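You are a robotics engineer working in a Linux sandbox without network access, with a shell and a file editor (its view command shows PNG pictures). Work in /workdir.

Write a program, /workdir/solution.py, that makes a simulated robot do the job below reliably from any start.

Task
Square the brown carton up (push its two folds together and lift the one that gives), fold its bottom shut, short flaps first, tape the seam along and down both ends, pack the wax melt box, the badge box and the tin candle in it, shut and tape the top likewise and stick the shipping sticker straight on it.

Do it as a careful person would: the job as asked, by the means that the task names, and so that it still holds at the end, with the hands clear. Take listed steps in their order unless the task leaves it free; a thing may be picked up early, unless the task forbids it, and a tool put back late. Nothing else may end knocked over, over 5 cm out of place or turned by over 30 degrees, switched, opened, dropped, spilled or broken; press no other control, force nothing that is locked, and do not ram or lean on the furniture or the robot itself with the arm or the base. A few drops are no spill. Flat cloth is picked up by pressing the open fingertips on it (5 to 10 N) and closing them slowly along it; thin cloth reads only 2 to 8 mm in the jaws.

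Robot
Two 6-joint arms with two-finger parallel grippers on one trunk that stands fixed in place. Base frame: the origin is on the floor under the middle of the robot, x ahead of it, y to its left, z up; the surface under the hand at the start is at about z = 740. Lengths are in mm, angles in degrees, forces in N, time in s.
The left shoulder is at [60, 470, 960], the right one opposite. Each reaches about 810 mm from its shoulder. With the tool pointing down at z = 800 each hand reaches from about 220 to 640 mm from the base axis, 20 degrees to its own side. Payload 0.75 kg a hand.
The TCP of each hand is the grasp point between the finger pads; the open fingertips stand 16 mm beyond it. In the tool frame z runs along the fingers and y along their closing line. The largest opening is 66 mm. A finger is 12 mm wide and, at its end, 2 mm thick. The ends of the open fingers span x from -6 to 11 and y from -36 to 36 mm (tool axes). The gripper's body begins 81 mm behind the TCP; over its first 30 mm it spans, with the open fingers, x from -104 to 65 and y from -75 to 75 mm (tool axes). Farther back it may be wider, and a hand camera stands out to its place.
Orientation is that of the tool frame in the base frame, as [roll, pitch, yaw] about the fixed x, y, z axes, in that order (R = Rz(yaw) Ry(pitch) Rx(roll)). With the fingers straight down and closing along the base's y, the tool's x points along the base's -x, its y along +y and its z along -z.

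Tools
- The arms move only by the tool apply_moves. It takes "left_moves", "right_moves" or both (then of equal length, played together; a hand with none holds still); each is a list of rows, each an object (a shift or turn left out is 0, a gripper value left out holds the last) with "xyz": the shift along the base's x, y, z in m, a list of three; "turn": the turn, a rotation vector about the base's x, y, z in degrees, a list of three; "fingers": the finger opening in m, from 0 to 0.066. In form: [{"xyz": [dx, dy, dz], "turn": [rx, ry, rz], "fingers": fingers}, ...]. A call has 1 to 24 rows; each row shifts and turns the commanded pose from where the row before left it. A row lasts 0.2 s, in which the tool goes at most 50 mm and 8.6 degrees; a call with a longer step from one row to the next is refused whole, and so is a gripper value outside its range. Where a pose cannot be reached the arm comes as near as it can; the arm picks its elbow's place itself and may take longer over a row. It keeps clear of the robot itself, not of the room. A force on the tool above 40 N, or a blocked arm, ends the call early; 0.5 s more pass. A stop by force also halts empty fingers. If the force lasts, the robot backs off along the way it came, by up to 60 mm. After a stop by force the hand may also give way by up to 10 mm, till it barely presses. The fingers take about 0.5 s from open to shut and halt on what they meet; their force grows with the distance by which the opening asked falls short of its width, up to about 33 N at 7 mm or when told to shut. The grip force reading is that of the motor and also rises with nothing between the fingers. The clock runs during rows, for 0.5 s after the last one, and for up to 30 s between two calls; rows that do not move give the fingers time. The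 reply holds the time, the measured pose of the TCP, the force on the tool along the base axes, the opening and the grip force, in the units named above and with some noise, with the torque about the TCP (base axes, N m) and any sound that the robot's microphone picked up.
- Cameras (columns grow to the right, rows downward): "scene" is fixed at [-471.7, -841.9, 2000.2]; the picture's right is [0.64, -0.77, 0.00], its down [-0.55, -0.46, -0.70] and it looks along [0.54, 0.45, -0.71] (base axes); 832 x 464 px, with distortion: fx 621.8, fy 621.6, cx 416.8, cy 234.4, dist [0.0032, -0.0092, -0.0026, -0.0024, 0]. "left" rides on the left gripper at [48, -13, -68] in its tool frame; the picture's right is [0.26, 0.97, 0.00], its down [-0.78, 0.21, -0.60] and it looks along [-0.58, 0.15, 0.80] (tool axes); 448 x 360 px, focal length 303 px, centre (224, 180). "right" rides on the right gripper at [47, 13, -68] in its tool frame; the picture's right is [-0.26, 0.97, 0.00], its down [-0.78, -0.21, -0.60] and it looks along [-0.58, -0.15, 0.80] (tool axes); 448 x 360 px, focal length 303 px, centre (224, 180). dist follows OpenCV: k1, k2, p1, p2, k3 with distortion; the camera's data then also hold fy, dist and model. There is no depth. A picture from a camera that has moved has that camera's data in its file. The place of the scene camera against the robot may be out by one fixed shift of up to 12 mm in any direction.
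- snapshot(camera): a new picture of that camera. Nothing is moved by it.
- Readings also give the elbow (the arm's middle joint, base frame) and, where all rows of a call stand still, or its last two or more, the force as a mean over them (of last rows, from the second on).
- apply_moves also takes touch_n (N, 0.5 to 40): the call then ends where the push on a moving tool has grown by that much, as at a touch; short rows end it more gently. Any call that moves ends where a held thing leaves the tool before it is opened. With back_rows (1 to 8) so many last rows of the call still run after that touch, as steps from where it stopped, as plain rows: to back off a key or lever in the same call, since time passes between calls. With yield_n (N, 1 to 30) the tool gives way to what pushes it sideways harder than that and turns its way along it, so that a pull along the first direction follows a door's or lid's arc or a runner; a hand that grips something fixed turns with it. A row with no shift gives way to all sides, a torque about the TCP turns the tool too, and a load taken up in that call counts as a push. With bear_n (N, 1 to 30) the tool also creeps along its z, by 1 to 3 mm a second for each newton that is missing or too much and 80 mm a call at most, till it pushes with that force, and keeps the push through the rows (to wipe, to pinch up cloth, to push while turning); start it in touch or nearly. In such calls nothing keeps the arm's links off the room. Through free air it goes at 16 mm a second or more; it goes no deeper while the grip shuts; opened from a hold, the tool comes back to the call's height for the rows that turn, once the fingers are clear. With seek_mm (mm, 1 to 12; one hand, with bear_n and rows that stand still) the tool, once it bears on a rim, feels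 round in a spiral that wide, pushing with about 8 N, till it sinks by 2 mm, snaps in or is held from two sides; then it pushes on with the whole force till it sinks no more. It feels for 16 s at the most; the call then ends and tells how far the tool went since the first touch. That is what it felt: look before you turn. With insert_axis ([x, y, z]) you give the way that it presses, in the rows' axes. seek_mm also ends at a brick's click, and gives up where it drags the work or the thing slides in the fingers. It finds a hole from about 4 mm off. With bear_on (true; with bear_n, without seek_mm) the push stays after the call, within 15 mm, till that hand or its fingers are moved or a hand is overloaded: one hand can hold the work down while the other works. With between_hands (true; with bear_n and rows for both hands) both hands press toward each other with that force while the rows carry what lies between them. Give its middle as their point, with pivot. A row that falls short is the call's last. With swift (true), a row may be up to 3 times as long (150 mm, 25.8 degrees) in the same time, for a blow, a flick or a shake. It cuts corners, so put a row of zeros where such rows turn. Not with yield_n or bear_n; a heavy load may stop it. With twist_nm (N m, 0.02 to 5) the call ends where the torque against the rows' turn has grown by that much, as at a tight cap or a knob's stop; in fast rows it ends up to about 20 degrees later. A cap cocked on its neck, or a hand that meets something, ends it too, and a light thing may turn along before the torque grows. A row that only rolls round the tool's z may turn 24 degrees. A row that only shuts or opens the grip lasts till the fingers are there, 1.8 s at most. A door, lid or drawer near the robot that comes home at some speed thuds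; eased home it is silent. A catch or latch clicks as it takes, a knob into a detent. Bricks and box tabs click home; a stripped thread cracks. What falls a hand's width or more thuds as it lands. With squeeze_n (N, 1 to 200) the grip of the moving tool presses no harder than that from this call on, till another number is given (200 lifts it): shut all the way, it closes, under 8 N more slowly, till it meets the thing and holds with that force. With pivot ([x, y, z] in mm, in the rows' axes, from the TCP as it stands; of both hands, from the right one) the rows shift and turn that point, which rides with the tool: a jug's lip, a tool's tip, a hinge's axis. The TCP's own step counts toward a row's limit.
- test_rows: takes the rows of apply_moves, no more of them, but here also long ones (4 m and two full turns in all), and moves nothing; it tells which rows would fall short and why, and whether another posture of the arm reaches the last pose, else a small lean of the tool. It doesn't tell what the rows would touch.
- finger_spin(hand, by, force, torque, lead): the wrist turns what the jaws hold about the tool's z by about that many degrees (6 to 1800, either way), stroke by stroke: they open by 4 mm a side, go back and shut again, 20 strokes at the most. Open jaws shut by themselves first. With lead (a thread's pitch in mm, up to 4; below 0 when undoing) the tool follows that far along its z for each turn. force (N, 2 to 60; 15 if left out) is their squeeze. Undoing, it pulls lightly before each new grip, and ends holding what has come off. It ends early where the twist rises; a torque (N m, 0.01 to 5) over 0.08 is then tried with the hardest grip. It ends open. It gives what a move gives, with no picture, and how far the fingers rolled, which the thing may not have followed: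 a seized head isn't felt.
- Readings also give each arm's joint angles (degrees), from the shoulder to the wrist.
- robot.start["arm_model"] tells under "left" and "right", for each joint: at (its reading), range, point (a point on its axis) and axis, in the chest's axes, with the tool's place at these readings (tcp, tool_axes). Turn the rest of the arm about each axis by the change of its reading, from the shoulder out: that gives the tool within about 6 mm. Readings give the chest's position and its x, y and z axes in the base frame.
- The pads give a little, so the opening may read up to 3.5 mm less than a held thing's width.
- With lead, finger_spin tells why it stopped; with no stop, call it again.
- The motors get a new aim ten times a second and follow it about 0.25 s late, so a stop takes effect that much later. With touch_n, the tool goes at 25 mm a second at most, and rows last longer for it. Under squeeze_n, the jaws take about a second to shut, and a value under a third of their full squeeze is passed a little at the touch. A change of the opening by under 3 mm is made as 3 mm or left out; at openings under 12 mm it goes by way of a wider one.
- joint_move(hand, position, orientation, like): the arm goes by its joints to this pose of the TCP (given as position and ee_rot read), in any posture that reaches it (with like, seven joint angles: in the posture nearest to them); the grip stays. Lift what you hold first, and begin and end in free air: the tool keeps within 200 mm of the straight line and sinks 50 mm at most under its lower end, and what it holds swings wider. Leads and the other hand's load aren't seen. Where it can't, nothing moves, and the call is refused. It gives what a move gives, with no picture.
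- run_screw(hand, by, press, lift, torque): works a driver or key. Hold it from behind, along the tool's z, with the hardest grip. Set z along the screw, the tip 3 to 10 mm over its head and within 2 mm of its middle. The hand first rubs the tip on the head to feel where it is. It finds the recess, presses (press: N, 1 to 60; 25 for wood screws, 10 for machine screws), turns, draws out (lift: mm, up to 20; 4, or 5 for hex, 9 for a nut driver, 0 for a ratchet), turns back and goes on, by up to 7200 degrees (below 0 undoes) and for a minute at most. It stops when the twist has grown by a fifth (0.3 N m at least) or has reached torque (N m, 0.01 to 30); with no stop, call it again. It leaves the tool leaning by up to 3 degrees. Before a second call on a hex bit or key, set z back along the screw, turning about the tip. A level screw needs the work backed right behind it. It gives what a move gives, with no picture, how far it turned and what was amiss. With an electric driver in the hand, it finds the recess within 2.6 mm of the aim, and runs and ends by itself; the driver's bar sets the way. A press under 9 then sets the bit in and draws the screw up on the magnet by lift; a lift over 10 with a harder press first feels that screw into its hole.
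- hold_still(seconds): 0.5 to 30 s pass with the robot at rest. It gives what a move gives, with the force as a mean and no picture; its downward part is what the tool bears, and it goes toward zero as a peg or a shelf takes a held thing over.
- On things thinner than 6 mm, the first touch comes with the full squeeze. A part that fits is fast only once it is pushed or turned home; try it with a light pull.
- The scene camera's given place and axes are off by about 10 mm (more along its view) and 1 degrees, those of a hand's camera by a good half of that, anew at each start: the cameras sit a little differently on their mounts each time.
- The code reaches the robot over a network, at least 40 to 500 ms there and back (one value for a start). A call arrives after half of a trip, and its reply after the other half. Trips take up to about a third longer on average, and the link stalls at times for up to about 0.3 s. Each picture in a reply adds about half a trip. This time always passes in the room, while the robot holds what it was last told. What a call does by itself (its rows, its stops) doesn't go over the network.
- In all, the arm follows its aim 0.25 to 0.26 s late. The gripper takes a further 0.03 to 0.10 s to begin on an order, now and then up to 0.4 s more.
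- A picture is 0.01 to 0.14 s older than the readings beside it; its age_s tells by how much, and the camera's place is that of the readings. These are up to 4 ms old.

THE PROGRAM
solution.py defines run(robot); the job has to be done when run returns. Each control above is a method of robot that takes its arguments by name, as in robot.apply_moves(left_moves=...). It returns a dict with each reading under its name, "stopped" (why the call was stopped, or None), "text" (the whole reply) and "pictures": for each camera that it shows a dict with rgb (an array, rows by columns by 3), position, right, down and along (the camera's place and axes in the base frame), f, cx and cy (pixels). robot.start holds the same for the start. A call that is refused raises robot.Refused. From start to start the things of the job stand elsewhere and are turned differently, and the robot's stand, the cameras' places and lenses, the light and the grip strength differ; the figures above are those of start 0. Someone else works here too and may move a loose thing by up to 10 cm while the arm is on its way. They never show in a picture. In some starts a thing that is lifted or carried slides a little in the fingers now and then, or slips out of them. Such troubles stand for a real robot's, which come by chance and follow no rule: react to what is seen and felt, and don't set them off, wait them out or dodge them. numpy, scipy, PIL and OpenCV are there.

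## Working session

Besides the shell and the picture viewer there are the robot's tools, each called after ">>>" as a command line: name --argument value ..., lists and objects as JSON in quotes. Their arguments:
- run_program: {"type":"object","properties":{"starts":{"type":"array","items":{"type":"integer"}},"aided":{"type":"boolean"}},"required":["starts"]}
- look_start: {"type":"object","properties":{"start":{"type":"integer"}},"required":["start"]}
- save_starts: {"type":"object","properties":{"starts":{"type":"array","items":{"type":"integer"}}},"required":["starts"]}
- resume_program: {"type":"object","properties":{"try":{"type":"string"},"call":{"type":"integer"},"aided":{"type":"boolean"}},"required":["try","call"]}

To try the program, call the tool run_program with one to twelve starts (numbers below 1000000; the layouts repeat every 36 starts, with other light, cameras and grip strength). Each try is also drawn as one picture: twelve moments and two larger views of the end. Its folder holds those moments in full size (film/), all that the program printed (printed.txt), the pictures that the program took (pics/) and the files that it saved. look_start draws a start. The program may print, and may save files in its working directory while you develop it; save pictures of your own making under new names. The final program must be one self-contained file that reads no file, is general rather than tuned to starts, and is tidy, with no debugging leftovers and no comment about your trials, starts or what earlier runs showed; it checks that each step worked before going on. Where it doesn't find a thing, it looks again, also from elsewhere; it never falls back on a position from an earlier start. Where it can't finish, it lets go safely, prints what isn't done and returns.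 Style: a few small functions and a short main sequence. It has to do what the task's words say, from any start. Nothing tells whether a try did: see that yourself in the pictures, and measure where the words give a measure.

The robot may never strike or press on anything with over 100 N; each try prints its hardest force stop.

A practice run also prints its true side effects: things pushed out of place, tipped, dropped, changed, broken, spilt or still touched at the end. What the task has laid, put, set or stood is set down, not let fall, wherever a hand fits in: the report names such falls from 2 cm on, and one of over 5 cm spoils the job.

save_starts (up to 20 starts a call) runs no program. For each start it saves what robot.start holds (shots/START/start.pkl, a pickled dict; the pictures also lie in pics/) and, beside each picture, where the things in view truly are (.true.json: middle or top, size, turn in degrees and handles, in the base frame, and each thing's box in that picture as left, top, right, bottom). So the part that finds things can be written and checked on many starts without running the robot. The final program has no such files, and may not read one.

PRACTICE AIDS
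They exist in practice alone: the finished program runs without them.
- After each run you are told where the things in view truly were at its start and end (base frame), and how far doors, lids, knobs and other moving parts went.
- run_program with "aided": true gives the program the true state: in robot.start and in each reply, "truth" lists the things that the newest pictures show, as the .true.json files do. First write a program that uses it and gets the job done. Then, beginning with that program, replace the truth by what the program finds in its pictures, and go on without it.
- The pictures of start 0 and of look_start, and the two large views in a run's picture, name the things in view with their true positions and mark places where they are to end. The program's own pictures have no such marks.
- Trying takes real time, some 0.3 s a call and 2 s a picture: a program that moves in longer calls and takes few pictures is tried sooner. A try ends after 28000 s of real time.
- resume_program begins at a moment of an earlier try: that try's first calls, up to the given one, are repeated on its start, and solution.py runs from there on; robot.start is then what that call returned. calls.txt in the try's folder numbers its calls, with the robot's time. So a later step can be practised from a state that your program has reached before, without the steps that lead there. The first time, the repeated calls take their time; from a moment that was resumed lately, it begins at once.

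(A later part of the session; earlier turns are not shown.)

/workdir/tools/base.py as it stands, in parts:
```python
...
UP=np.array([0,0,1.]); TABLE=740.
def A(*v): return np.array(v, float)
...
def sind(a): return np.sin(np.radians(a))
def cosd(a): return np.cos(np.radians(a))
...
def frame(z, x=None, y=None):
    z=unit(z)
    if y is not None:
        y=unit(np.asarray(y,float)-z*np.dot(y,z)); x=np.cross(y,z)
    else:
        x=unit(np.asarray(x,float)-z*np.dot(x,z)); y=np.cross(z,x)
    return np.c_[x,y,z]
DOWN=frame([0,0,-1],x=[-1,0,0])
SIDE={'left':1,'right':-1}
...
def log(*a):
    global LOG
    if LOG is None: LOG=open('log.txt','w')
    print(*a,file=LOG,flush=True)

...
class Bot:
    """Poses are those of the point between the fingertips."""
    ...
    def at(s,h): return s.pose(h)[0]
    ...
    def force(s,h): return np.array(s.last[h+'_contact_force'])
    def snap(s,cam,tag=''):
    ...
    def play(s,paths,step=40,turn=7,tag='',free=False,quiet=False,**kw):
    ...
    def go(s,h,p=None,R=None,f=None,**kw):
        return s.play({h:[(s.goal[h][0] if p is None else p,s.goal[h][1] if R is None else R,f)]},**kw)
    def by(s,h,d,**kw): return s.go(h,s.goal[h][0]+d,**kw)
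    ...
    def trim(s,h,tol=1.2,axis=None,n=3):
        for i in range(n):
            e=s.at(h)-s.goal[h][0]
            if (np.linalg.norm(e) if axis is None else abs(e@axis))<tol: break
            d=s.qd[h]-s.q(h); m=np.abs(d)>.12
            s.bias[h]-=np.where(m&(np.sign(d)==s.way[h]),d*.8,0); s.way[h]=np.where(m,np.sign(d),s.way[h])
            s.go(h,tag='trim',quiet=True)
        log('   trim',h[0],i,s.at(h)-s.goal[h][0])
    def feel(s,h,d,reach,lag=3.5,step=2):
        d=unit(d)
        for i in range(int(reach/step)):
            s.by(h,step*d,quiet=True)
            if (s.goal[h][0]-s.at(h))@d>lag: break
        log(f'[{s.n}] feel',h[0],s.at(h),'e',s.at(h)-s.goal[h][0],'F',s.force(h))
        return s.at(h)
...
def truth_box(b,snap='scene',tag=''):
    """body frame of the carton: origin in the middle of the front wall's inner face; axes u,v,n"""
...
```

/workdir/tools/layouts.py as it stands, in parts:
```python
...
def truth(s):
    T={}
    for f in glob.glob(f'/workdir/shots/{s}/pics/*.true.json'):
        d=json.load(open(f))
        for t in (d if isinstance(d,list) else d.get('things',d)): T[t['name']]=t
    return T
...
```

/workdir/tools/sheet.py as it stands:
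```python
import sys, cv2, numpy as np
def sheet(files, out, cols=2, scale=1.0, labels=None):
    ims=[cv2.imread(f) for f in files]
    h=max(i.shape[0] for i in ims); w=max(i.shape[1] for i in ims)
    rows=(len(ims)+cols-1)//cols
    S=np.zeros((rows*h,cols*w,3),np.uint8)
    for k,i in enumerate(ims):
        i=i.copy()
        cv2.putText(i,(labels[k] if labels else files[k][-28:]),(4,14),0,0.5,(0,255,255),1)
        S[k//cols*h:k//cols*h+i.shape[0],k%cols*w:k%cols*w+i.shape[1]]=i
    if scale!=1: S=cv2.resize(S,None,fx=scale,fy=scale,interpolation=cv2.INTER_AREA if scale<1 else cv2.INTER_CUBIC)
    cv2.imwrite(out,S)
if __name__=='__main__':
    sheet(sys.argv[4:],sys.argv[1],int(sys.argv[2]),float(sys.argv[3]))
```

```bash
cd /workdir; tools/lg | grep snap | cut -c1-150 | head -8; python3 tools/show.py - 2 800 2 37 40 42
```

```text
 [2] snap scene bbf=0 btf=0 bw=178 fbf=0 ftf=0 lbf=0 ltf=0 lw=2 rbf=0 rtf=-0 
 [37] snap scene bbf=0 btf=0 bw=178 fbf=-0 ftf=0 lbf=-0 ltf=0 lw=2 rbf=0 rtf=-0 rw=2 
 [40] snap scene bbf=0 btf=0 bw=172 fbf=0 ftf=0 lbf=1 ltf=0 lw=8 rbf=-0 rtf=-0 rw=8 
 [42] snap scene bbf=0 btf=0 bw=178 fbf=0 ftf=1 lbf=0 ltf=-1 lw=2 rbf=-0 rtf=-0 rw=2 
 [45] snap scene bbf=0 btf=0 bw=178 fbf=0 ftf=1 lbf=0 ltf=-1 lw=2 rbf=-0 rtf=-0 rw=2 
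 [56] snap scene bbf=0 btf=0 bw=178 fbf=0 ftf=1 lbf=0 ltf=-1 lw=2 rbf=-0 rtf=-0 rw=2 
 [58] snap scene bbf=0 btf=0 bw=178 fbf=0 ftf=1 lbf=0 ltf=-1 lw=2 rbf=-0 rtf=-0 rw=2 
 [60] snap scene bbf=0 btf=0 bw=178 fbf=0 ftf=1 lbf=0 ltf=-1 lw=2 rbf=-0 
```

View /workdir/view/a.png

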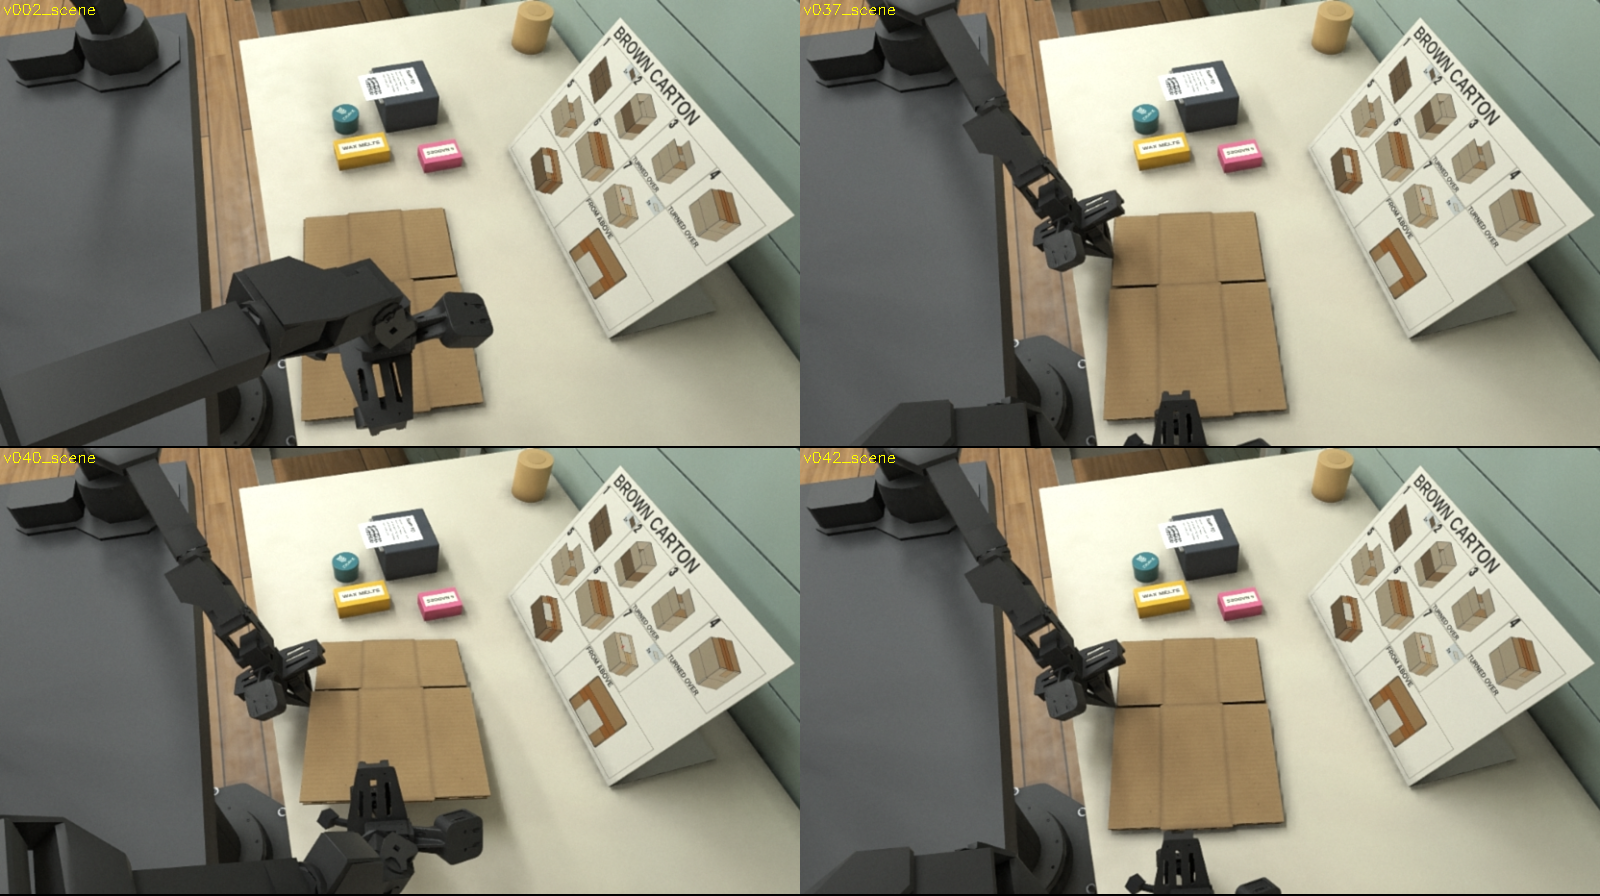

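```bash
cd /workdir; for e in 3 4 5 6 7; do echo "--- e$e"; cat tools/e$e.py; done | cut -c1-190; for r in 011 014 015 016 017; do echo "== $r"; tools/lg $r | grep -o 'lw=[0-9]*\|fbf=[-0-9]*' | tr '\n' ' '; echo; done
```

```text
--- e3
def run(robot):
    b=Bot(robot)
    b.snap('scene')
    c=b.T['brown carton']; o=A(*c['centre'][:2],TABLE); u=A(cosd(c['yaw']),sind(c['yaw']),0); v=np.cross(UP,u)
    P=lambda a,bb,z:o+a*u+bb*v+z*UP
    RL=frame(sind(20)*u-cosd(20)*UP,x=-u)
    RR=frame(-sind(10)*u-cosd(10)*UP,x=u)
    b.play({'left':[tip(P(-125,0,100),RL)+(50,)],'right':[tip(P(272,0,100),RR)+(50,)]})
    b.settle('left',*tip(P(-125,0,25),RL),n=1); b.settle('right',*tip(P(272,0,25),RR),n=1)
    for h in SIDE:
        b.by(h,A(0,0,-35),step=4,touch_n=4,tag='down')
    b.by('right',A(0,0,3))
    b.by('right',-60*u,step=3,touch_n=9,tag='push')
    for i in range(4): b.by('right',-4*u,tag='press'); log('L',*b.pose('left')[0],b.force('left'))
    p0=b.cmd['right'][0]
    for th in [6,10,20,30,45,60]:
        b.go('right',p0+150*((cosd(th)-1)*u+(sind(th)-sind(2))*UP),step=6,tag=f'th{th}')
        b.snap('scene')
    b.snap('right'); b.snap('left')
--- e4
def run(robot):
    b=Bot(robot)
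    for lean,hl,hr in [(20,0,0),(20,0,4),(12,0,0),(3,0,0)]:
        b.snap('left'); b.snap('right')
        c=b.T['left wall']; 
        if 'brown carton' in b.T: c=b.T['brown carton']
        o=A(*c['centre'][:2],TABLE); u=A(cosd(c['yaw']),sind(c['yaw']),0); v=np.cross(UP,u)
        P=lambda a,bb,z:o+a*u+bb*v+z*UP
        RL=frame(sind(lean)*u-cosd(lean)*UP,x=-u)
        RR=frame(-sind(lean)*u-cosd(lean)*UP,x=u)
        log('=== variant',lean,hl,hr)
        b.play({'left':[tip(P(-120,0,60),RL)+(40,)],'right':[tip(P(270,0,60),RR)+(40,)]})
        b.play({'left':[tip(P(-120,0,15),RL)+(40,)],'right':[tip(P(270,0,15),RR)+(40,)]})
        for h,hh in (('left',hl),('right',hr)):
            b.by(h,A(0,0,-35),step=4,touch_n=4,tag='down')
            z=b.pose(h)[0][2]; b.by(h,A(0,0,3))
            while hh and b.pose(h)[0][2]<z+hh-0.7: b.by(h,A(0,0,min(2,z+hh-b.pose(h)[0][2])))
        for i,d in enumerate([25,10,10,10,8]):
            st=b.play({'left':[(b.cmd['left'][0]+d*u,RL)],'right':[(b.cmd['right'][0]-d*u,RR)]},step=4,tag='press')
            if i>=2: b.snap('right')
            if st: break
        b.play({'left':[(b.pose('left')[0]-10*u,RL)],'right':[(b.pose('right')[0]+10*u,RR)]},step=8,tag='release')
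        b.play({'left':[(b.cmd['left'][0]+80*UP,RL)],'right':[(b.cmd['right'][0]+80*UP,RR)]},tag='up')
        if b.T['left wall']['now']>5: break
--- e5
def run(robot):
    b=Bot(robot)
    b.snap('scene')
    c=b.T['brown carton']; o=A(*c['centre'][:2],TABLE); u=A(cosd(c['yaw']),sind(c['yaw']),0); v=np.cross(UP,u)
    P=lambda a,bb,z:o+a*u+bb*v+z*UP
    RL=frame(-UP+0.05*u,x=-v)
    RR=frame(-sind(15)*u-cosd(15)*UP,x=u)
    b.play({'left':[tip(P(35,-75,70),RL)+(0,)],'right':[tip(P(270,-20,70),RR)+(40,)]})
    b.settle('left',*tip(P(35,-75,25),RL),n=1); b.settle('right',*tip(P(272,-20,20),RR),n=1)
    b.snap('left')
    b.by('right',A(0,0,-35),step=4,touch_n=4,tag='down'); b.by('right',A(0,0,3)); b.by('right',-12*u)
    b.by('left',A(0,0,-35),step=4,touch_n=4,tag='down')
    b.snap('left')
    for i in range(6): b.by('left',4*u-0.7*UP)
    b.snap('left')
    b.by('left',-3*UP)
    b.by('right',-15*u,step=4)
    p0=b.cmd['right'][0]
    for th in [8,12,16,20]:
        b.go('right',p0+150*((cosd(th)-1)*u+(sind(th)-sind(2))*UP),step=6,tag=f'th{th}')
        b.snap('left')
    b.snap('scene')
--- e6
def run(robot):
    b=Bot(robot); rng=np.random.default_rng(1); D=[]
    b.snap('scene')
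    o=A(400,-80,745)
    if 'left wall' in b.T: o=A(*b.T['left wall']['centre'])+A(0,-100,0)
    park={'left':A(330,380,1020),'right':A(330,-480,1020)}
    for h in SIDE: b.jump(h,park[h],DOWN)
    for h in SIDE:
        k=0
        while k<22:
            az=rng.uniform(-180,180); tilt=rng.uniform(0,50); d=rng.uniform(230,380)
            look=-A(sind(tilt)*cosd(az),sind(tilt)*sind(az),cosd(tilt))
            roll=rng.uniform(-180,180)
            C=frame(look,x=[cosd(roll),sind(roll),0])
            s=SIDE[h]; M=np.c_[unit([0.26*s,0.97,0]),unit([-.78,.21*s,-.6]),unit([-.58,.15*s,.8])]
            R=Rot.from_matrix(C@M.T).as_matrix(); p=o+rng.normal(0,25,3)*A(1,1,0)+35*C[:,1]-d*look-R@A(48,-13*s,-68)
            S=ik(h,p,R)
            if not S or margin(S[0])<12 or abs(S[0][3])>100 or S[0][4]<15 or R[2,2]>-0.35 or p[2]<880 or p[0]>500 or p[0]<230 or (p-200*R[:,2])[0]>480 or S[0][2]<35: continue
            k+=1
            try: b.jump(h,p,R,like=S[0])
            except robot.Refused as e: log('refused',e); continue
            D.append((h,*b.cmd[h],*b.pose(h),b.q(h),b.force(h),'jump'))
            for j in range(2):
                b.go(h,b.cmd[h][0]+rng.normal(0,7,3),Rot.from_rotvec(rng.normal(0,1.5,3),degrees=True).as_matrix()@b.cmd[h][1])
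                D.append((h,*b.cmd[h],*b.pose(h),b.q(h),b.force(h),'go'))
            b.snap(h)
        b.jump(h,park[h],DOWN,like=ik(h,park[h],DOWN)[0])
    b.snap('scene')
    pickle.dump(D,open('D.pkl','wb'))
--- e7
def run(robot):
    b=Bot(robot)
    b.snap('scene')
    c=b.T['brown carton']; o=A(*c['centre'][:2],TABLE); u=A(cosd(c['yaw']),sind(c['yaw']),0); v=np.cross(UP,u)
    P=lambda a,bb,z:o+a*u+bb*v+z*UP
    z=sind(35)*v-cosd(35)*UP
    RL=best('left',P(25,-140,20),[frame(z,x=u),frame(z,x=-u)])
    z=-sind(35)*u-cosd(35)*UP
    RR=best('right',P(270,-35,20),[frame(z,x=v),frame(z,x=-v)])
    b.play({'left':[(P(25,-142,70),RL,0)],'right':[(P(275,-35,70),RR,0)]},free=True)
    b.play({'left':[(P(25,-142,14),RL,0)],'right':[(P(275,-35,14),RR,0)]},free=True)
    z0=b.feel('left',-UP,30)[2]; z1=b.feel('right',-UP,30)[2]
    b.go('left',P(25,-142,z0-740+4.5)); b.trim('left',axis=UP,tol=.7)
    for i in range(4): b.by('left',6*v,tag='in'); b.trim('left',axis=UP,tol=1)
    b.snap('left')
    b.feel('left',-UP,20,lag=5)
    b.snap('left')
    b.go('right',P(275,-35,z1-740+2)); b.by('right',-25*u-5*v,step=5)
    b.snap('right')
    p0=b.goal['right'][0]
    for th in [8,14,20,30,40]:
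        b.go('right',p0+150*((cosd(th)-1)*u+(sind(th)-sind(2))*UP),step=6,tag=f'th{th}')
        b.snap('scene')
    b.by('right',40*u)
    b.snap('scene')
    robot.hold_still(seconds=10)
    b.snap('scene')
== 011
lw=2 fbf=0 lw=2 fbf=0 lw=2 fbf=0 lw=2 fbf=0 lw=2 fbf=0 lw=2 fbf=0 lw=2 fbf=0 lw=2 fbf=0 lw=2 fbf=0 lw=2 fbf=0 lw=2 fbf=0 lw=2 fbf=0 lw=2 fbf=0 lw=2 fbf=0 lw=2 fbf=0 lw=2 fbf=0 
== 014

== 015
fbf=0 lw=2 fbf=0 lw=2 fbf=0 lw=2 fbf=-0 lw=2 fbf=-0 lw=2 fbf=-0 lw=2 fbf=-0 lw=2 fbf=-0 lw=2 fbf=-1 lw=2 fbf=-0 lw=2 fbf=0 lw=2 fbf=0 lw=2 
== 016

== 017
fbf=0 lw=2 fbf=0 lw=2 fbf=-0 lw=2 fbf=-0 lw=2 fbf=-0 lw=7 fbf=-0 lw=13 fbf=-0 lw=19 fbf=-0 lw=29 fbf=0 lw=39 fbf=-0 lw=8 fbf=-0 lw=8 cat: /workdir/runs/014_start33/log.txt: No such file or directory
```

```bash
cd /workdir; cat > tools/e18.py <<'E'
def run(robot):
    b=Bot(robot)
    b.go('right',A(380,-420,900),DOWN,66,free=True)
    def where():
        B=truth_box(b); u,v=B['R'][:,0],B['R'][:,1]; o=B['o']*A(1,1,0)+TABLE*UP
        return u,v,lambda a,c,z:o+a*u+c*v+z*UP
    u,v,P=where()
    RL=frame(sind(30)*u-cosd(30)*UP,x=-v)
    b.go('left',P(-125,0,80),RL,0,free=True); b.go('left',P(-125,0,14),free=True)
    z0=b.feel('left',-UP,30)[2]-TABLE
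    b.go('left',P(-125,0,z0+3)); b.go('left',P(-50,0,z0+3),step=8); b.by('left',-12*u)
    for lean,hl,hr in [(38,0,2),(38,0,6),(38,1.5,4)]:
        log('== variant',lean,hl,hr)
        u,v,P=where()
        RL=frame(sind(lean)*u-cosd(lean)*UP,x=-v); RR=frame(-sind(lean)*u-cosd(lean)*UP,x=-v)
        b.play({'left':[(P(-118,-10,40),RL,0)],'right':[(P(270,-10,60),RR,0)]},free=True,quiet=True)
        b.play({'left':[(P(-118,-10,10),RL,0)],'right':[(P(270,-10,10),RR,0)]},free=True,quiet=True)
        z0=b.feel('left',-UP,30)[2]-TABLE; z1=b.feel('right',-UP,30)[2]-TABLE
        b.play({'left':[(P(-118,-10,z0+hl+.5),RL,0)],'right':[(P(270,-10,z1+hr+.5),RR,0)]},quiet=True)
        b.trim('left',axis=UP,tol=.7); b.trim('right',axis=UP,tol=.7)
        for k in (0,8,16,24):
            b.play({'left':[(P(-105+k,-10,z0+hl+.5),RL,0)],'right':[(P(255-k,-10,z1+hr+.5),RR,0)]},step=8,tag=f'push{k}',quiet=k<24)
        truth_box(b)
        for i in range(3):
            b.by('right',7*UP,tag='lift'); B=truth_box(b)
        if B['th']>6: break
        b.play({'left':[(P(-125,-10,8),RL,0)],'right':[(P(275,-10,15),RR,0)]},step=8,quiet=True)
    for t in (20,30,45,60):
        b.go('right',P(105+150*cosd(t)-12,-10,z1+hr+150*sind(t)-5),step=8,tag=f'th{t}'); truth_box(b)
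E
cat tools/base.py tools/e18.py > solution.py
```

```text
(no output)
```

>>> resume_program --try "025_start33" --call 50 --aided true

```text
start 33: the program ran to its end; ended at 138 s after 116 calls; force stops 9, the hardest at 58 N; side effects: order carton is still touched; picture: runs/027_start33/film.png
truly, at the start (base frame, mm): brown carton middle [469.0, -5.0, 742.0], turned -90.0 degrees; wax melt box middle [469.0, 180.0, 756.0], turned 0.0 degrees; brown carton inside top [424.0, -5.0, 818.0], turned -90.0 degrees; badge box middle [612.0, 133.0, 754.0], turned 179.0 degrees; tin candle middle [457.0, 272.0, 758.0], turned 40.0 degrees; shipping sticker middle [554.0, 290.0, 815.0], turned -90.0 degrees; brown carton front bottom flap middle [380.0, -5.0, 742.0], turned to 0.0 degrees (shut 90.0, open 0.0); brown carton back bottom flap middle [380.0, -155.0, 751.0], turned to 0.0 degrees (shut 90.0, open 0.0); brown carton left bottom flap middle [384.0, 25.0, 748.0], turned to 0.0 degrees (shut 90.0, open 0.0); label feeder middle [580.0, 290.0, 777.0], turned -90.0 degrees; brown carton right bottom flap middle [384.0, -185.0, 744.0], turned to -0.0 degrees (shut 90.0, open 0.0); brown carton left wall middle [469.0, 25.0, 748.0], turned to 2.0 degrees (shut 90.0, open 0.0); brown carton back wall middle [469.0, -155.0, 751.0], turned to 178.0 degrees (shut 90.0, open 0.0); brown carton right wall middle [469.0, -185.0, 744.0], turned to 2.0 degrees (shut 90.0, open 0.0); brown carton left top flap middle [554.0, 25.0, 748.0], turned to 0.0 degrees (shut 90.0, open 0.0); brown carton front top flap middle [558.0, -5.0, 742.0], turned to 0.0 degrees (shut 90.0, open 0.0)
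truly, at the end (base frame, mm): wax melt box middle [469.0, 180.0, 756.0], turned 0.0 degrees; brown carton inside top [340.0, -24.0, 824.0], turned -123.0 degrees; badge box middle [612.0, 133.0, 754.0], turned 179.0 degrees; tin candle middle [457.0, 272.0, 758.0], turned 40.0 degrees; shipping sticker middle [554.0, 290.0, 815.0], turned -90.0 degrees; brown carton left wall middle [395.0, -21.0, 755.0], turned to 2.0 degrees (shut 90.0, open 0.0); brown carton left bottom flap middle [324.0, 25.0, 755.0], turned to 0.0 degrees (shut 90.0, open 0.0); brown carton left top flap middle [466.0, -67.0, 755.0], turned to -0.1 degrees (shut 90.0, open 0.0); brown carton back top flap middle [372.0, -220.0, 750.0], turned to 0.2 degrees (shut 90.0, open 0.0); brown carton front bottom flap middle [304.0, 2.0, 747.0], turned to 0.3 degrees (shut 90.0, open 0.0); brown carton front top flap middle [453.0, -94.0, 747.0], turned to 0.4 degrees (shut 90.0, open 0.0); brown carton back wall middle [297.0, -172.0, 750.0], turned to 178.0 degrees (shut 90.0, open 0.0); brown carton back bottom flap middle [223.0, -123.0, 750.0], turned to 0.1 degrees (shut 90.0, open 0.0); label feeder middle [580.0, 290.0, 777.0], turned -90.0 degrees; leaflet middle [848.0, -80.0, 873.0], turned -90.0 degrees
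truly, parts that move: brown carton front bottom flap turns from 90 (shut) to 0 (open) degrees: 0 at the start, 0 to 0.3 on the way, 0.3 at the end; brown carton back bottom flap turns from 90 (shut) to 0 (open) degrees: 0 at the start, 0 to 0.1 on the way, 0.1 at the end; brown carton left bottom flap turns from 90 (shut) to 0 (open) degrees: 0 at the start, 0 to 0 on the way, 0 at the end; brown carton right bottom flap turns from 90 (shut) to 0 (open) degrees: -0 at the start, -0 to 0.3 on the way, 0.3 at the end; brown carton left wall turns from 90 (shut) to 0 (open) degrees: 2 at the start, 2 to 2 on the way, 2 at the end; brown carton back wall turns from 90 (shut) to 0 (open) degrees: 178 at the start, 178 to 178 on the way, 178 at the end; brown carton right wall turns from 90 (shut) to 0 (open) degrees: 2 at the start, 2 to 2 on the way, 2 at the end; brown carton left top flap turns from 90 (shut) to 0 (open) degrees: 0 at the start, -0.2 to 0 on the way, -0.1 at the end
```

```bash
cd /workdir; tools/lg | grep -v 'snap\|trim' | cut -c1-110
```

```text
[1] r [383. -419.8 910.2] e [3. 0.2 10.2] F [3 1 0] op 65.8 q [9 -1 118 -1 62 9]
 box o [444.5 -65.9 743.7] c [432.8 -139.9 746.5] u az -99.0 uz 0.00 vz 0.00 th 2.0
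[3] l [463.4 59.5 820.7] e [-0.7 1.9 1. ] F [-3 2 0] op 0.0 q [36 43 72 33 55 10]
[4] l [463.9 56.6 753.6] e [-0.1 -0.9 -0.2] F [-1 0 1] op 0.0 q [36 51 72 37 49 4]
[12] feel l [465.7 55.5 741.3] e [1.6 -2. 3.5] F [-5. 5.7 4.9]
[13] l [465.9 56.3 743.5] e [1.9 -1.2 -0.5] F [4 -2 -2] op 0.0 q [36 52 72 37 48 4]
[14] l [453.1 -16.8 744.6] e [0.8 -0.3 0.5] F [-4 3 2] op 0.0 q [43 59 56 32 51 16]
[15] l [455.8 -6.2 745.4] e [1.5 -1.5 1.2] F [5 -4 -2] op 0.0 q [42 58 60 33 50 14]
== variant 38 0 2
 box o [437.1 -120.2 743.7] c [426.9 -194.5 746.4] u az -97.9 uz 0.00 vz -0.00 th 2.0
[25] feel l [444.3 -0.8 741.4] e [0.9 1.2 5.4] F [-10. 10.9 11.5]
[33] feel r [388.1 -386.8 738.4] e [-2.2 -0.5 4.2] F [-10.5 -3.3 22. ]
[38] push24 l [462. -15.5 741.6] e [23.7 23.1 -0.3] F [-6 16 11] op 0.0 q [41 59 61 44 46 7]
[38] push24 r [399.9 -371. 739.2] e [4.3 -23.3 -1.8] F [-6 -14 7] op 0.0 q [-5 30 128 68 40 -56]
 box o [449.9 -120.5 744.3] c [438.7 -194.6 746.6] u az -98.6 uz -0.00 vz -0.00 th 2.0
[40] lift r [399.1 -370.5 744.5] e [3.5 -22.8 -3.5] F [0 -14 -3] op 0.0 q [-5 29 128 67 41 -54]
 box o [450.2 -120.3 745.8] c [438.6 -194.4 749. ] u az -98.9 uz 0.01 vz -0.00 th 2.0
[42] lift r [399. -370. 752.3] e [3.4 -22.3 -2.7] F [0 -12 -2] op 0.0 q [-5 28 128 65 41 -52]
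 box o [450.2 -120.1 748.3] c [438.6 -194. 753.1] u az -98.9 uz 0.03 vz -0.00 th 2.0
[44] lift r [399.8 -369.8 759.6] e [4.2 -22.1 -2.4] F [0 -12 -2] op 0.0 q [-5 26 128 64 42 -51]
 box o [450.3 -120. 750.1] c [438.9 -193.9 756.5] u az -98.7 uz 0.05 vz -0.00 th 2.0
== variant 38 0 6
 box o [427.3 -99.3 746.5] c [413.4 -173. 747.1] u az -100.7 uz -0.03 vz -0.00 th 2.0
[57] feel l [440.5 19.5 741.2] e [1.3 1. 4. ] F [-2.9 2.4 3.5]
[61] feel r [366.8 -363. 738.6] e [-0.6 -0.3 4. ] F [-12.2 -6.6 26. ]
[69] push0 l [438.4 9.2 745. ] e [1.5 3.6 0.4] F [2 -2 -1] op 0.0 q [40 54 71 47 46 -3]
[69] push0 r [366.8 -362.9 739. ] e [-3.4 -14.9 0.8] F [0 0 6] op 0.0 q [-5 29 135 75 40 -63]
 stopped in row 2 (right hand): the force on the tool passed its limit at 51 N (the readings are from after th
[70] push8 l [438.3 3.7 741.3] e [2.9 5.9 -3.1] F [1 -1 1] op 0.0 q [40 55 70 48 46 -2]
[70] push8 r [370.6 -360.9 738.9] e [-1.1 -20.8 0.4] F [-2 -1 5] op 0.0 q [-5 28 135 77 39 -62]
 stopped in row 3 (right hand): the force on the tool passed its limit at 46 N (the readings are from after th
[71] push16 l [438.1 -0.7 741.5] e [4.1 9.4 -2.6] F [0 -2 4] op 0.0 q [40 55 69 47 46 0]
[71] push16 r [372. -359.5 739. ] e [-1.1 -27.2 0.3] F [-4 -4 4] op 0.0 q [-4 28 135 77 39 -62]
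 stopped in row 4 (right hand): the force on the tool passed its limit at 46 N (the readings are from after th
[72] push24 l [441.3 -1.1 741.3] e [8.9 16.8 -2.6] F [2 0 5] op 0.0 q [40 55 69 47 46 -1]
[72] push24 r [372.3 -358.3 739.1] e [-2.3 -33.9 0.2] F [0 0 0] op 0.0 q [-4 28 135 78 39 -62]
 stopped in row 5 (right hand): the force on the tool passed its limit at 48 N (the readings are from after th
 box o [413.4 -104.3 744.6] c [391.2 -175.9 746.7] u az -107.2 uz -0.01 vz -0.00 th 2.0
[74] lift r [373.2 -358.5 744.4] e [0.8 -0.2 -1.7] F [3 -1 -3] op 0.0 q [-4 27 135 77 39 -60]
 box o [413.7 -104.4 745.8] c [392. -176.1 748.8] u az -106.9 uz 0.01 vz -0.00 th 2.0
[76] lift r [373.3 -358.4 752.1] e [0.9 -0.1 -1. ] F [3 1 -2] op 0.0 q [-4 26 135 75 39 -58]
 box o [413.7 -104.2 748.2] c [392. -175.9 752.6] u az -106.9 uz 0.02 vz -0.00 th 2.0
[78] lift r [373.6 -358.5 758.5] e [1.2 -0.2 -1.6] F [2 0 -3] op 0.0 q [-4 24 135 73 40 -56]
 box o [414.2 -104. 749.9] c [392.3 -175.5 755.9] u az -107.0 uz 0.05 vz -0.00 th 2.0
== variant 38 1.5 4
 box o [408.8 -77.9 747.3] c [386.6 -149.5 747.3] u az -107.3 uz -0.03 vz 0.00 th 2.0
[92] feel l [437. 36.5 741. ] e [2.7 -1.2 4.9] F [-3.6 2.9 4.3]
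[95] feel r [318.4 -332.9 739.3] e [-0.7 -0.3 4.7] F [-16.1 -11.5 33.3]
[96] l [437. 37.3 744.5] e [2.6 -0.4 -2.6] F [-3 2 0] op 0.0 q [37 53 74 48 50 -11]
[96] r [317.9 -332.9 739.8] e [-1.2 -0.3 5.3] F [-1 -1 4] op 0.0 q [1 26 148 101 38 -81]
 stopped in row 1 (right hand): the force on the tool passed its limit at 44 N (the readings are from after th
[97] push0 l [437.2 34.3 740.8] e [6.7 9. -5.8] F [-1 1 3] op 0.0 q [37 53 73 48 50 -11]
[97] push0 r [318.1 -332.7 739.7] e [-5.6 -14.5 4.7] F [-2 -3 5] op 0.0 q [1 26 148 101 38 -80]
 stopped in row 3 (right hand): the force on the tool passed its limit at 57 N (the readings are from after th
[98] push8 l [437.9 33.2 741.1] e [9.8 15.5 -5.3] F [1 1 1] op 0.0 q [37 53 73 48 50 -10]
[98] push8 r [318.3 -332.6 739.7] e [-7.7 -22. 4.4] F [-3 -2 4] op 0.0 q [2 26 148 102 38 -80]
 stopped in row 3 (right hand): the force on the tool passed its limit at 48 N (the readings are from after th
[99] push16 l [435.3 27.2 741.1] e [9.6 17.2 -5. ] F [0 -1 3] op 0.0 q [38 54 72 48 50 -9]
[99] push16 r [318.5 -332.5 739.8] e [-9.9 -29.5 4.2] F [-2 -2 5] op 0.0 q [2 26 148 102 38 -80]
 stopped in row 3 (right hand): the force on the tool passed its limit at 48 N (the readings are from after th
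[100] push24 l [437.1 26.3 741.2] e [13.7 23.9 -4.7] F [2 -1 2] op 0.0 q [38 54 72 47 50 -9]
[100] push24 r [319.2 -331.6 739.9] e [-11.5 -36.3 4. ] F [0 0 1] op 0.0 q [2 26 148 103 38 -80]
 stopped in row 3 (right hand): the force on the tool passed its limit at 58 N (the readings are from after th
 box o [382.4 -67.5 744.4] c [341.9 -130.5 746.7] u az -122.7 uz -0.00 vz 0.00 th 2.0
[102] lift r [320. -332.3 745.8] e [0.8 -0.6 -1. ] F [1 0 -4] op 0.0 q [2 24 148 101 37 -77]
 box o [382.4 -67.5 744.3] c [341.9 -130.5 746.6] u az -122.7 uz -0.00 vz 0.00 th 2.0
[104] lift r [320.1 -332.3 753. ] e [0.9 -0.7 -0.8] F [1 0 -3] op 0.0 q [2 22 149 99 37 -74]
 box o [382.4 -67.5 744.3] c [341.9 -130.5 746.6] u az -122.7 uz -0.00 vz 0.00 th 2.0
[106] lift r [320.3 -331.9 760.5] e [1.1 -0.3 -0.3] F [2 -1 -3] op 0.0 q [2 20 149 97 37 -71]
 box o [382.4 -67.5 744.3] c [341.9 -130.5 746.6] u az -122.7 uz -0.00 vz 0.00 th 2.0
[109] th20 r [329.1 -298.6 778.3] e [-0.7 -0.5 -3.2] F [0 0 -2] op 0.0 q [11 16 146 92 33 -58]
 box o [378.7 -45.8 748.3] c [338. -108.8 748.1] u az -122.9 uz -0.04 vz 0.00 th 2.0
[111] th30 r [332.7 -288.1 803.5] e [-0.4 -0.5 -2.2] F [0 -1 -2] op 0.0 q [13 10 144 84 33 -46]
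 box o [378.7 -45.7 748.3] c [338. -108.7 748.1] u az -122.9 uz -0.04 vz -0.00 th 2.0
[113] th45 r [339.2 -265.1 834.4] e [-1. -0.2 -3.1] F [-1 0 -3] op 0.0 q [18 5 141 74 32 -30]
 box o [378.7 -45.7 748.6] c [338. -108.7 748.4] u az -122.9 uz -0.04 vz -0.00 th 2.0
[115] th60 r [349. -235.5 859.5] e [-0.5 -0.3 -2.9] F [0 0 -2] op 0.0 q [23 3 136 65 32 -14]
 box o [378.9 -45.7 749.2] c [338.1 -108.6 748.7] u az -122.9 uz -0.04 vz 0.00 th 2.0
```

```bash
cd /workdir
cat > tools/e19.py <<'E'
def run(robot):
    b=Bot(robot)
    b.go('right',A(380,-420,900),DOWN,66,free=True)
    def where():
        B=truth_box(b); u,v=B['R'][:,0],B['R'][:,1]; o=B['o']*A(1,1,0)+TABLE*UP
        return u,v,lambda a,c,z:o+a*u+c*v+z*UP
    u,v,P=where()
    RL=frame(sind(35)*v-cosd(35)*UP,x=-u); RR=frame(-UP,x=-v)
    b.play({'left':[(P(10,-140,70),RL,0)],'right':[(P(185,-10,70),RR,66)]},free=True)
    b.play({'left':[(P(10,-140,12),RL,0)],'right':[(P(185,-10,20),RR,66)]},free=True)
    z0=b.feel('left',-UP,30)[2]-TABLE; z1=b.feel('right',-UP,30,lag=4)[2]-TABLE
    b.go('left',P(10,-140,z0+5)); b.trim('left',axis=UP,tol=.6)
    for i in range(7):
        b.by('left',5*v+3*u,tag='in'); 
        if i in(3,6): truth_box(b)
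    b.feel('left',-UP,20,lag=5); truth_box(b); b.snap('left'); b.snap('right')
E
cat tools/base.py tools/e19.py > solution.py
```

```text
(no output)
```

>>> resume_program --try "025_start33" --call 50 --aided true

```text
start 33: the program ran to its end; ended at 85 s after 52 calls; force stops 0; side effects: order carton back is still touched; picture: runs/028_start33/film.png
truly, at the start (base frame, mm): brown carton middle [469.0, -5.0, 742.0], turned -90.0 degrees; wax melt box middle [469.0, 180.0, 756.0], turned 0.0 degrees; brown carton inside top [424.0, -5.0, 818.0], turned -90.0 degrees; badge box middle [612.0, 133.0, 754.0], turned 179.0 degrees; tin candle middle [457.0, 272.0, 758.0], turned 40.0 degrees; shipping sticker middle [554.0, 290.0, 815.0], turned -90.0 degrees; brown carton front bottom flap middle [380.0, -5.0, 742.0], turned to 0.0 degrees (shut 90.0, open 0.0); brown carton back bottom flap middle [380.0, -155.0, 751.0], turned to 0.0 degrees (shut 90.0, open 0.0); brown carton left bottom flap middle [384.0, 25.0, 748.0], turned to 0.0 degrees (shut 90.0, open 0.0); label feeder middle [580.0, 290.0, 777.0], turned -90.0 degrees; brown carton right bottom flap middle [384.0, -185.0, 744.0], turned to -0.0 degrees (shut 90.0, open 0.0); brown carton left wall middle [469.0, 25.0, 748.0], turned to 2.0 degrees (shut 90.0, open 0.0); brown carton back wall middle [469.0, -155.0, 751.0], turned to 178.0 degrees (shut 90.0, open 0.0); brown carton right wall middle [469.0, -185.0, 744.0], turned to 2.0 degrees (shut 90.0, open 0.0); brown carton left top flap middle [554.0, 25.0, 748.0], turned to 0.0 degrees (shut 90.0, open 0.0); brown carton front top flap middle [558.0, -5.0, 742.0], turned to 0.0 degrees (shut 90.0, open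 0.0)
truly, at the end (base frame, mm): wax melt box middle [469.0, 180.0, 756.0], turned 0.0 degrees; brown carton inside top [402.0, -61.0, 822.0], turned -99.0 degrees; badge box middle [612.0, 133.0, 754.0], turned 179.0 degrees; tin candle middle [457.0, 272.0, 758.0], turned 40.0 degrees; shipping sticker middle [554.0, 290.0, 815.0], turned -90.0 degrees; brown carton right wall middle [418.0, -243.0, 742.0], turned to 2.0 degrees (shut 90.0, open 0.0); brown carton back wall middle [422.0, -213.0, 749.0], turned to 178.0 degrees (shut 90.0, open 0.0); brown carton front bottom flap middle [358.0, -51.0, 745.0], turned to 0.0 degrees (shut 90.0, open 0.0); brown carton left bottom flap middle [367.0, -22.0, 753.0], turned to 0.0 degrees (shut 90.0, open 0.0); brown carton right bottom flap middle [334.0, -229.0, 742.0], turned to 0.0 degrees (shut 90.0, open 0.0); brown carton back bottom flap middle [335.0, -199.0, 749.0], turned to 0.0 degrees (shut 90.0, open 0.0); brown carton right top flap middle [501.0, -256.0, 742.0], turned to 0.0 degrees (shut 90.0, open 0.0); brown carton back top flap middle [510.0, -227.0, 749.0], turned to 0.0 degrees (shut 90.0, open 0.0); brown carton left wall middle [451.0, -35.0, 753.0], turned to 2.0 degrees (shut 90.0, open 0.0); brown carton front top flap middle [534.0, -79.0, 745.0], turned to 0.0 degrees (shut 90.0, open 0.0); brown carton left top flap middle [535.0, -49.0, 753.0], turned to 0.0 degrees (shut 90.0, open 0.0)
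truly, parts that move: brown carton front bottom flap turns from 90 (shut) to 0 (open) degrees: 0 at the start, 0 to 0 on the way, 0 at the end; brown carton back bottom flap turns from 90 (shut) to 0 (open) degrees: 0 at the start, 0 to 0 on the way, 0 at the end; brown carton left bottom flap turns from 90 (shut) to 0 (open) degrees: 0 at the start, 0 to 0 on the way, 0 at the end; brown carton right bottom flap turns from 90 (shut) to 0 (open) degrees: -0 at the start, -0 to -0 on the way, 0 at the end; brown carton left wall turns from 90 (shut) to 0 (open) degrees: 2 at the start, 2 to 2 on the way, 2 at the end; brown carton back wall turns from 90 (shut) to 0 (open) degrees: 178 at the start, 178 to 178 on the way, 178 at the end; brown carton right wall turns from 90 (shut) to 0 (open) degrees: 2 at the start, 2 to 2 on the way, 2 at the end; brown carton left top flap turns from 90 (shut) to 0 (open) degrees: 0 at the start, 0 to 0 on the way, 0 at the end
```

```bash
cd /workdir; tools/lg | cut -c1-130; python3 tools/show.py - 2 448 left right
```

```text
[1] r [383. -419.8 910.2] e [3. 0.2 10.2] F [3 1 0] op 65.8 q [9 -1 118 -1 62 9]
 [2] snap scene bbf=0 btf=0 bw=178 fbf=0 ftf=0 lbf=0 ltf=0 lw=2 
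 box o [444.5 -65.9 743.7] c [432.8 -139.9 746.5] u az -99.0 uz 0.00 vz 0.00 th 2.0
[3] l [301.6 -54.4 807.9] e [-3.1 -0.5 -2. ] F [-1 4 0] op 0.0 q [77 45 73 -40 55 -1]
[3] r [404.6 -251.5 807.9] e [-1.1 -4.5 -2.5] F [-2 -1 0] op 65.8 q [33 24 105 -1 52 42]
[4] l [302.6 -55.6 783.2] e [-2. -1.7 31.2] F [-1 0 1] op 0.0 q [77 48 74 -42 52 2]
[4] r [408. -249.2 759.8] e [2.3 -2.1 -0.6] F [1 0 0] op 65.8 q [33 30 105 -1 45 42]
 left hand out of reach, approached as far as the arm can: row 2 (row 2: the arm would meet the robot's body; short by 26.0 mm and
[5] l [302.7 -55.4 782.5] e [0.1 0.2 1.3] F [0 -1 1] op 0.0 q [77 48 74 -42 52 2]
 left hand out of reach, approached as far as the arm can: row 1 (row 1: the arm would meet the robot's body; short by 11.0 mm and
[6] l [302.7 -55.2 782.3] e [0. 0.1 1.8] F [-1 1 1] op 0.0 q [77 48 74 -42 52 2]
 left hand out of reach, approached as far as the arm can: row 1 (row 1: the arm would meet the robot's body; short by 10.0 mm and
[7] l [302.7 -55. 782.1] e [0. 0.2 1.8] F [0 -2 1] op 0.0 q [77 48 74 -42 52 2]
 left hand out of reach, approached as far as the arm can: row 1 (row 1: the arm would meet the robot's body; short by 10.0 mm and
[8] l [302.6 -55.2 782. ] e [-0.1 -0.2 1.9] F [0 0 1] op 0.0 q [77 48 74 -42 52 2]
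 left hand out of reach, approached as far as the arm can: row 1 (row 1: the arm would meet the robot's body; short by 11.0 mm and
[9] l [302.6 -55.1 781.8] e [0. 0.1 1.8] F [0 -1 1] op 0.0 q [77 48 74 -42 52 2]
 left hand out of reach, approached as far as the arm can: row 1 (row 1: the arm would meet the robot's body; short by 10.0 mm and
[10] l [302.6 -55. 781.6] e [0. 0.1 1.8] F [0 1 1] op 0.0 q [77 48 74 -42 52 2]
 left hand out of reach, approached as far as the arm can: row 1 (row 1: the arm would meet the robot's body; short by 11.0 mm and
[11] l [302.7 -54.8 781.1] e [0. 0.2 1.5] F [0 0 2] op 0.0 q [77 48 74 -42 52 2]
 left hand out of reach, approached as far as the arm can: row 1 (row 1: the arm would meet the robot's body; short by 11.0 mm and
[12] l [302.8 -54.7 780.9] e [0.1 0.1 1.8] F [0 0 1] op 0.0 q [77 48 74 -42 52 2]
 left hand out of reach, approached as far as the arm can: row 1 (row 1: the arm would meet the robot's body; short by 10.0 mm and
[13] l [302.8 -54.6 780.8] e [0. 0.1 1.9] F [0 0 1] op 0.0 q [77 48 74 -42 52 2]
 left hand out of reach, approached as far as the arm can: row 1 (row 1: the arm would meet the robot's body; short by 11.0 mm and
[14] l [302.8 -54.5 780.6] e [0. 0.1 1.8] F [0 1 1] op 0.0 q [77 48 74 -42 52 2]
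 left hand out of reach, approached as far as the arm can: row 1 (row 1: the arm would meet the robot's body; short by 11.0 mm and
[15] l [302.8 -54.4 780.7] e [0. 0.1 2.1] F [0 0 1] op 0.0 q [77 48 74 -42 52 2]
 left hand out of reach, approached as far as the arm can: row 1 (row 1: the arm would meet the robot's body; short by 10.0 mm and
[16] l [302.7 -54.3 780.6] e [-0. 0.1 1.9] F [-1 0 0] op 0.0 q [77 48 74 -42 52 2]
 left hand out of reach, approached as far as the arm can: row 1 (row 1: the arm would meet the robot's body; short by 11.0 mm and
[17] l [302.7 -54.2 780.4] e [0. 0.1 1.8] F [0 0 1] op 0.0 q [77 48 74 -42 52 2]
 left hand out of reach, approached as far as the arm can: row 1 (row 1: the arm would meet the robot's body; short by 11.0 mm and
[18] l [302.7 -54.1 780.3] e [0. 0.1 1.9] F [0 0 1] op 0.0 q [77 48 74 -42 52 2]
 left hand out of reach, approached as far as the arm can: row 1 (row 1: the arm would meet the robot's body; short by 10.0 mm and
[19] l [302.6 -54. 780.1] e [-0.1 0.1 1.8] F [0 1 1] op 0.0 q [77 48 74 -42 52 2]
 left hand out of reach, approached as far as the arm can: row 1 (row 1: the arm would meet the robot's body; short by 11.0 mm and
[19] feel l [302.6 -54. 780.1] e [0. 0. 0.] F [0.3 0.7 1.3]
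[26] feel r [406.8 -249.7 751.3] e [-1.2 -0.5 5.5] F [-8.9 -5.3 25. ]
[27] l [304.5 -50. 778.7] e [-0.2 3.9 -6.3] F [1 -2 -2] op 0.0 q [76 48 74 -42 52 2]
 trim l 2 [0.6 0.6 -0.2]
[31] in l [308.1 -56.4 783.6] e [-1. 1.2 -1.5] F [0 4 1] op 0.0 q [76 49 72 -42 53 1]
[32] in l [313. -60.4 783.7] e [-0.6 1. -1.4] F [-1 3 2] op 0.0 q [76 50 70 -41 53 0]
[33] in l [318.1 -63.4 784. ] e [0. 1.7 -1.1] F [0 4 2] op 0.0 q [75 50 68 -41 54 -1]
[34] in l [322.1 -67.9 783.3] e [-0.5 1. -1.7] F [-1 5 1] op 0.0 q [75 51 66 -40 54 -3]
 [35] snap scene bbf=0 btf=0 bw=178 fbf=0 ftf=0 lbf=0 ltf=0 lw=2 rbf=0 rtf=0 rw=2 
 box o [445.2 -65.4 747.3] c [433.5 -139.4 747.3] u az -99.0 uz -0.03 vz -0.00 th 2.0
[36] in l [325.9 -71.9 784.5] e [-1.1 0.7 -0.6] F [-1 4 1] op 0.0 q [75 52 64 -40 55 -4]
[37] in l [331.3 -74.7 784.2] e [-0.2 1.6 -0.9] F [-2 5 1] op 0.0 q [74 53 63 -40 55 -4]
[38] in l [337.3 -78.3 784.9] e [1.3 1.7 -0.2] F [-2 5 2] op 0.0 q [74 54 61 -39 56 -6]
 [39] snap scene bbf=0 btf=0 bw=178 ftf=0 lbf=0 ltf=0 lw=2 rbf=0 rtf=0 rw=2 
 box o [445.4 -65.1 747.4] c [433.6 -139.2 747.4] u az -99.0 uz -0.04 vz -0.00 th 2.0
[49] feel l [337.7 -80.4 766.7] e [1.7 -0.3 1.6] F [-0.6 2.6 1.6]
 [50] snap scene bbf=0 btf=0 bw=178 ftf=0 lbf=0 ltf=0 lw=2 rbf=0 rtf=0 rw=2 
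 box o [446.1 -64.9 747.4] c [434.1 -139. 747.4] u az -99.2 uz -0.04 vz -0.00 th 2.0
 [51] snap left bbf=0 btf=0 bw=178 fbf=0 ftf=0 lbf=0 ltf=0 lw=2 rbf=0 rtf=0 rw=2 
 [52] snap right bbf=0 btf=0 bw=178 fbf=0 ftf=0 lbf=0 ltf=0 lw=2 rbf=0 rtf=0 rw=2 
```

View /workdir/view/a.png

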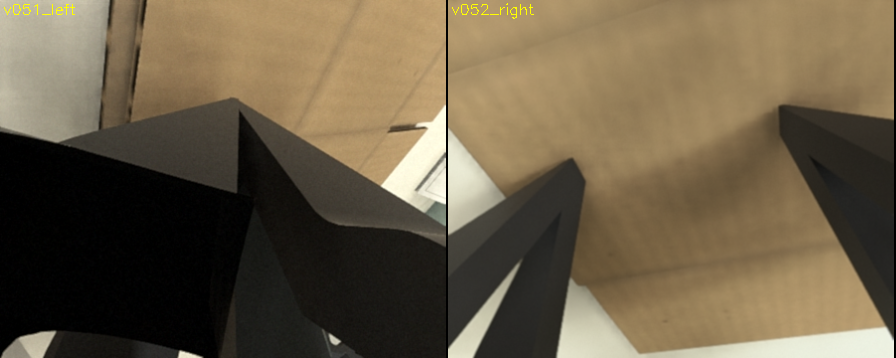

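```bash
cd /workdir; python3 - <<'E'
import sys,glob,os; sys.path.insert(0,'tools')
from layouts import truth
import numpy as np
for s in sorted(int(os.path.basename(p)) for p in glob.glob('shots/*')):
    T=truth(s); t=T.get('leaflet'); f=T.get('label feeder'); c=T.get('brown carton')
    if t: print(s,np.int32(t['centre']).tolist(),np.int32(t['size']).tolist(),int(t['yaw']),'| F',np.int32(f['centre'][:2]).tolist() if f else '','| C',np.int32(c['centre'][:2]).tolist() if c else '', [n for n in T if not any(w in n for w in('carton','box','tin','ship','label','leaf','gun'))] or '')
E
```

```text
3 [637, -120, 873] [420, 193, 265] -100 | F [353, 216] | C [343, -178] 
7 [698, -257, 873] [420, 193, 265] -90 | F [470, 150] | C [341, -198] 
16 [731, -63, 873] [420, 193, 265] -92 | F [489, 222] | C  
31 [689, -371, 873] [420, 193, 265] -90 | F  | C  
39 [637, -120, 873] [420, 193, 265] -100 | F [353, 216] | C [343, -178] 
72 [770, -163, 873] [420, 193, 265] -96 | F [498, 141] | C  
```

```bash
cd /workdir; python3 - <<'E'
s=open('tools/base.py').read()
s=s.replace("""            s.by(h,step*d,quiet=True)
            if (s.goal""","""            if s.by(h,step*d,quiet=True): break
            if (s.goal""")
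open('tools/base.py','w').write(s)
E
cat > tools/e20.py <<'E'
def run(robot):
    b=Bot(robot)
    b.go('right',A(380,-420,900),DOWN,66,free=True)
    def where():
        B=truth_box(b); u,v=B['R'][:,0],B['R'][:,1]; o=B['o']*A(1,1,0)+TABLE*UP
        return u,v,lambda a,c,z:o+a*u+c*v+z*UP
    u,v,P=where(); L=28
    RL=frame(sind(L)*u-cosd(L)*UP,x=-v); RR=frame(-sind(L)*u-cosd(L)*UP,x=-v)
    b.play({'left':[(P(-118,0,70),RL,0)],'right':[(P(270,0,70),RR,0)]},free=True,quiet=True)
    b.play({'left':[(P(-118,0,12),RL,0)],'right':[(P(270,0,12),RR,0)]},free=True,quiet=True)
    Z={}
    for h in SIDE:
        r=[]
        for i in range(20):
            b.by(h,-UP,quiet=True); r.append((b.goal[h][0][2]-740,b.at(h)[2]-740,b.force(h)[2]))
            if r[-1][1]-r[-1][0]>3: break
        log(h,np.array(r[-7:]).T); Z[h]=r[-1][1]+.5
    for hl,hr in [(3.5,8.7),(4.5,9.7),(2.8,7.5)]:
        log('== variant',hl,hr)
        b.play({h:[(b.goal[h][0]+15*UP,b.goal[h][1])] for h in SIDE},quiet=True)
        u,v,P=where()
        zl,zr=Z['left']+hl-4*sind(L),Z['right']+hr-4*sind(L)
        b.play({'left':[(P(-116,0,18),RL),(P(-116,0,zl+1),RL)],'right':[(P(266,0,22),RR),(P(266,0,zr+1),RR)]},quiet=True)
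        b.play({'left':[(P(-110,0,zl),RL)],'right':[(P(260,0,zr),RR)]},quiet=True)
        b.trim('left',axis=UP,tol=.5); b.trim('right',axis=UP,tol=.5)
        for k in (2,10,20,32):
            b.play({'left':[(P(-105+k,0,zl),RL)],'right':[(P(255-k,0,zr),RR)]},step=6,tag=f'push{k}',quiet=k in(10,20))
        truth_box(b)
        for i in range(2):
            b.by('right',9*UP,tag='lift'); B=truth_box(b)
        if B['th']>4: break
        b.by('right',-18*UP,quiet=True)
        b.play({'left':[(P(-120,0,zl),RL)],'right':[(P(270,0,zr),RR)]},step=8,quiet=True)
    else: return
    for t in (20,30,45,60):
        b.go('right',P(105+150*cosd(t)-15,0,zr+150*sind(t)-5),step=8,tag=f'th{t}'); truth_box(b)
E
cat tools/base.py tools/e20.py > solution.py
```

```text
(no output)
```

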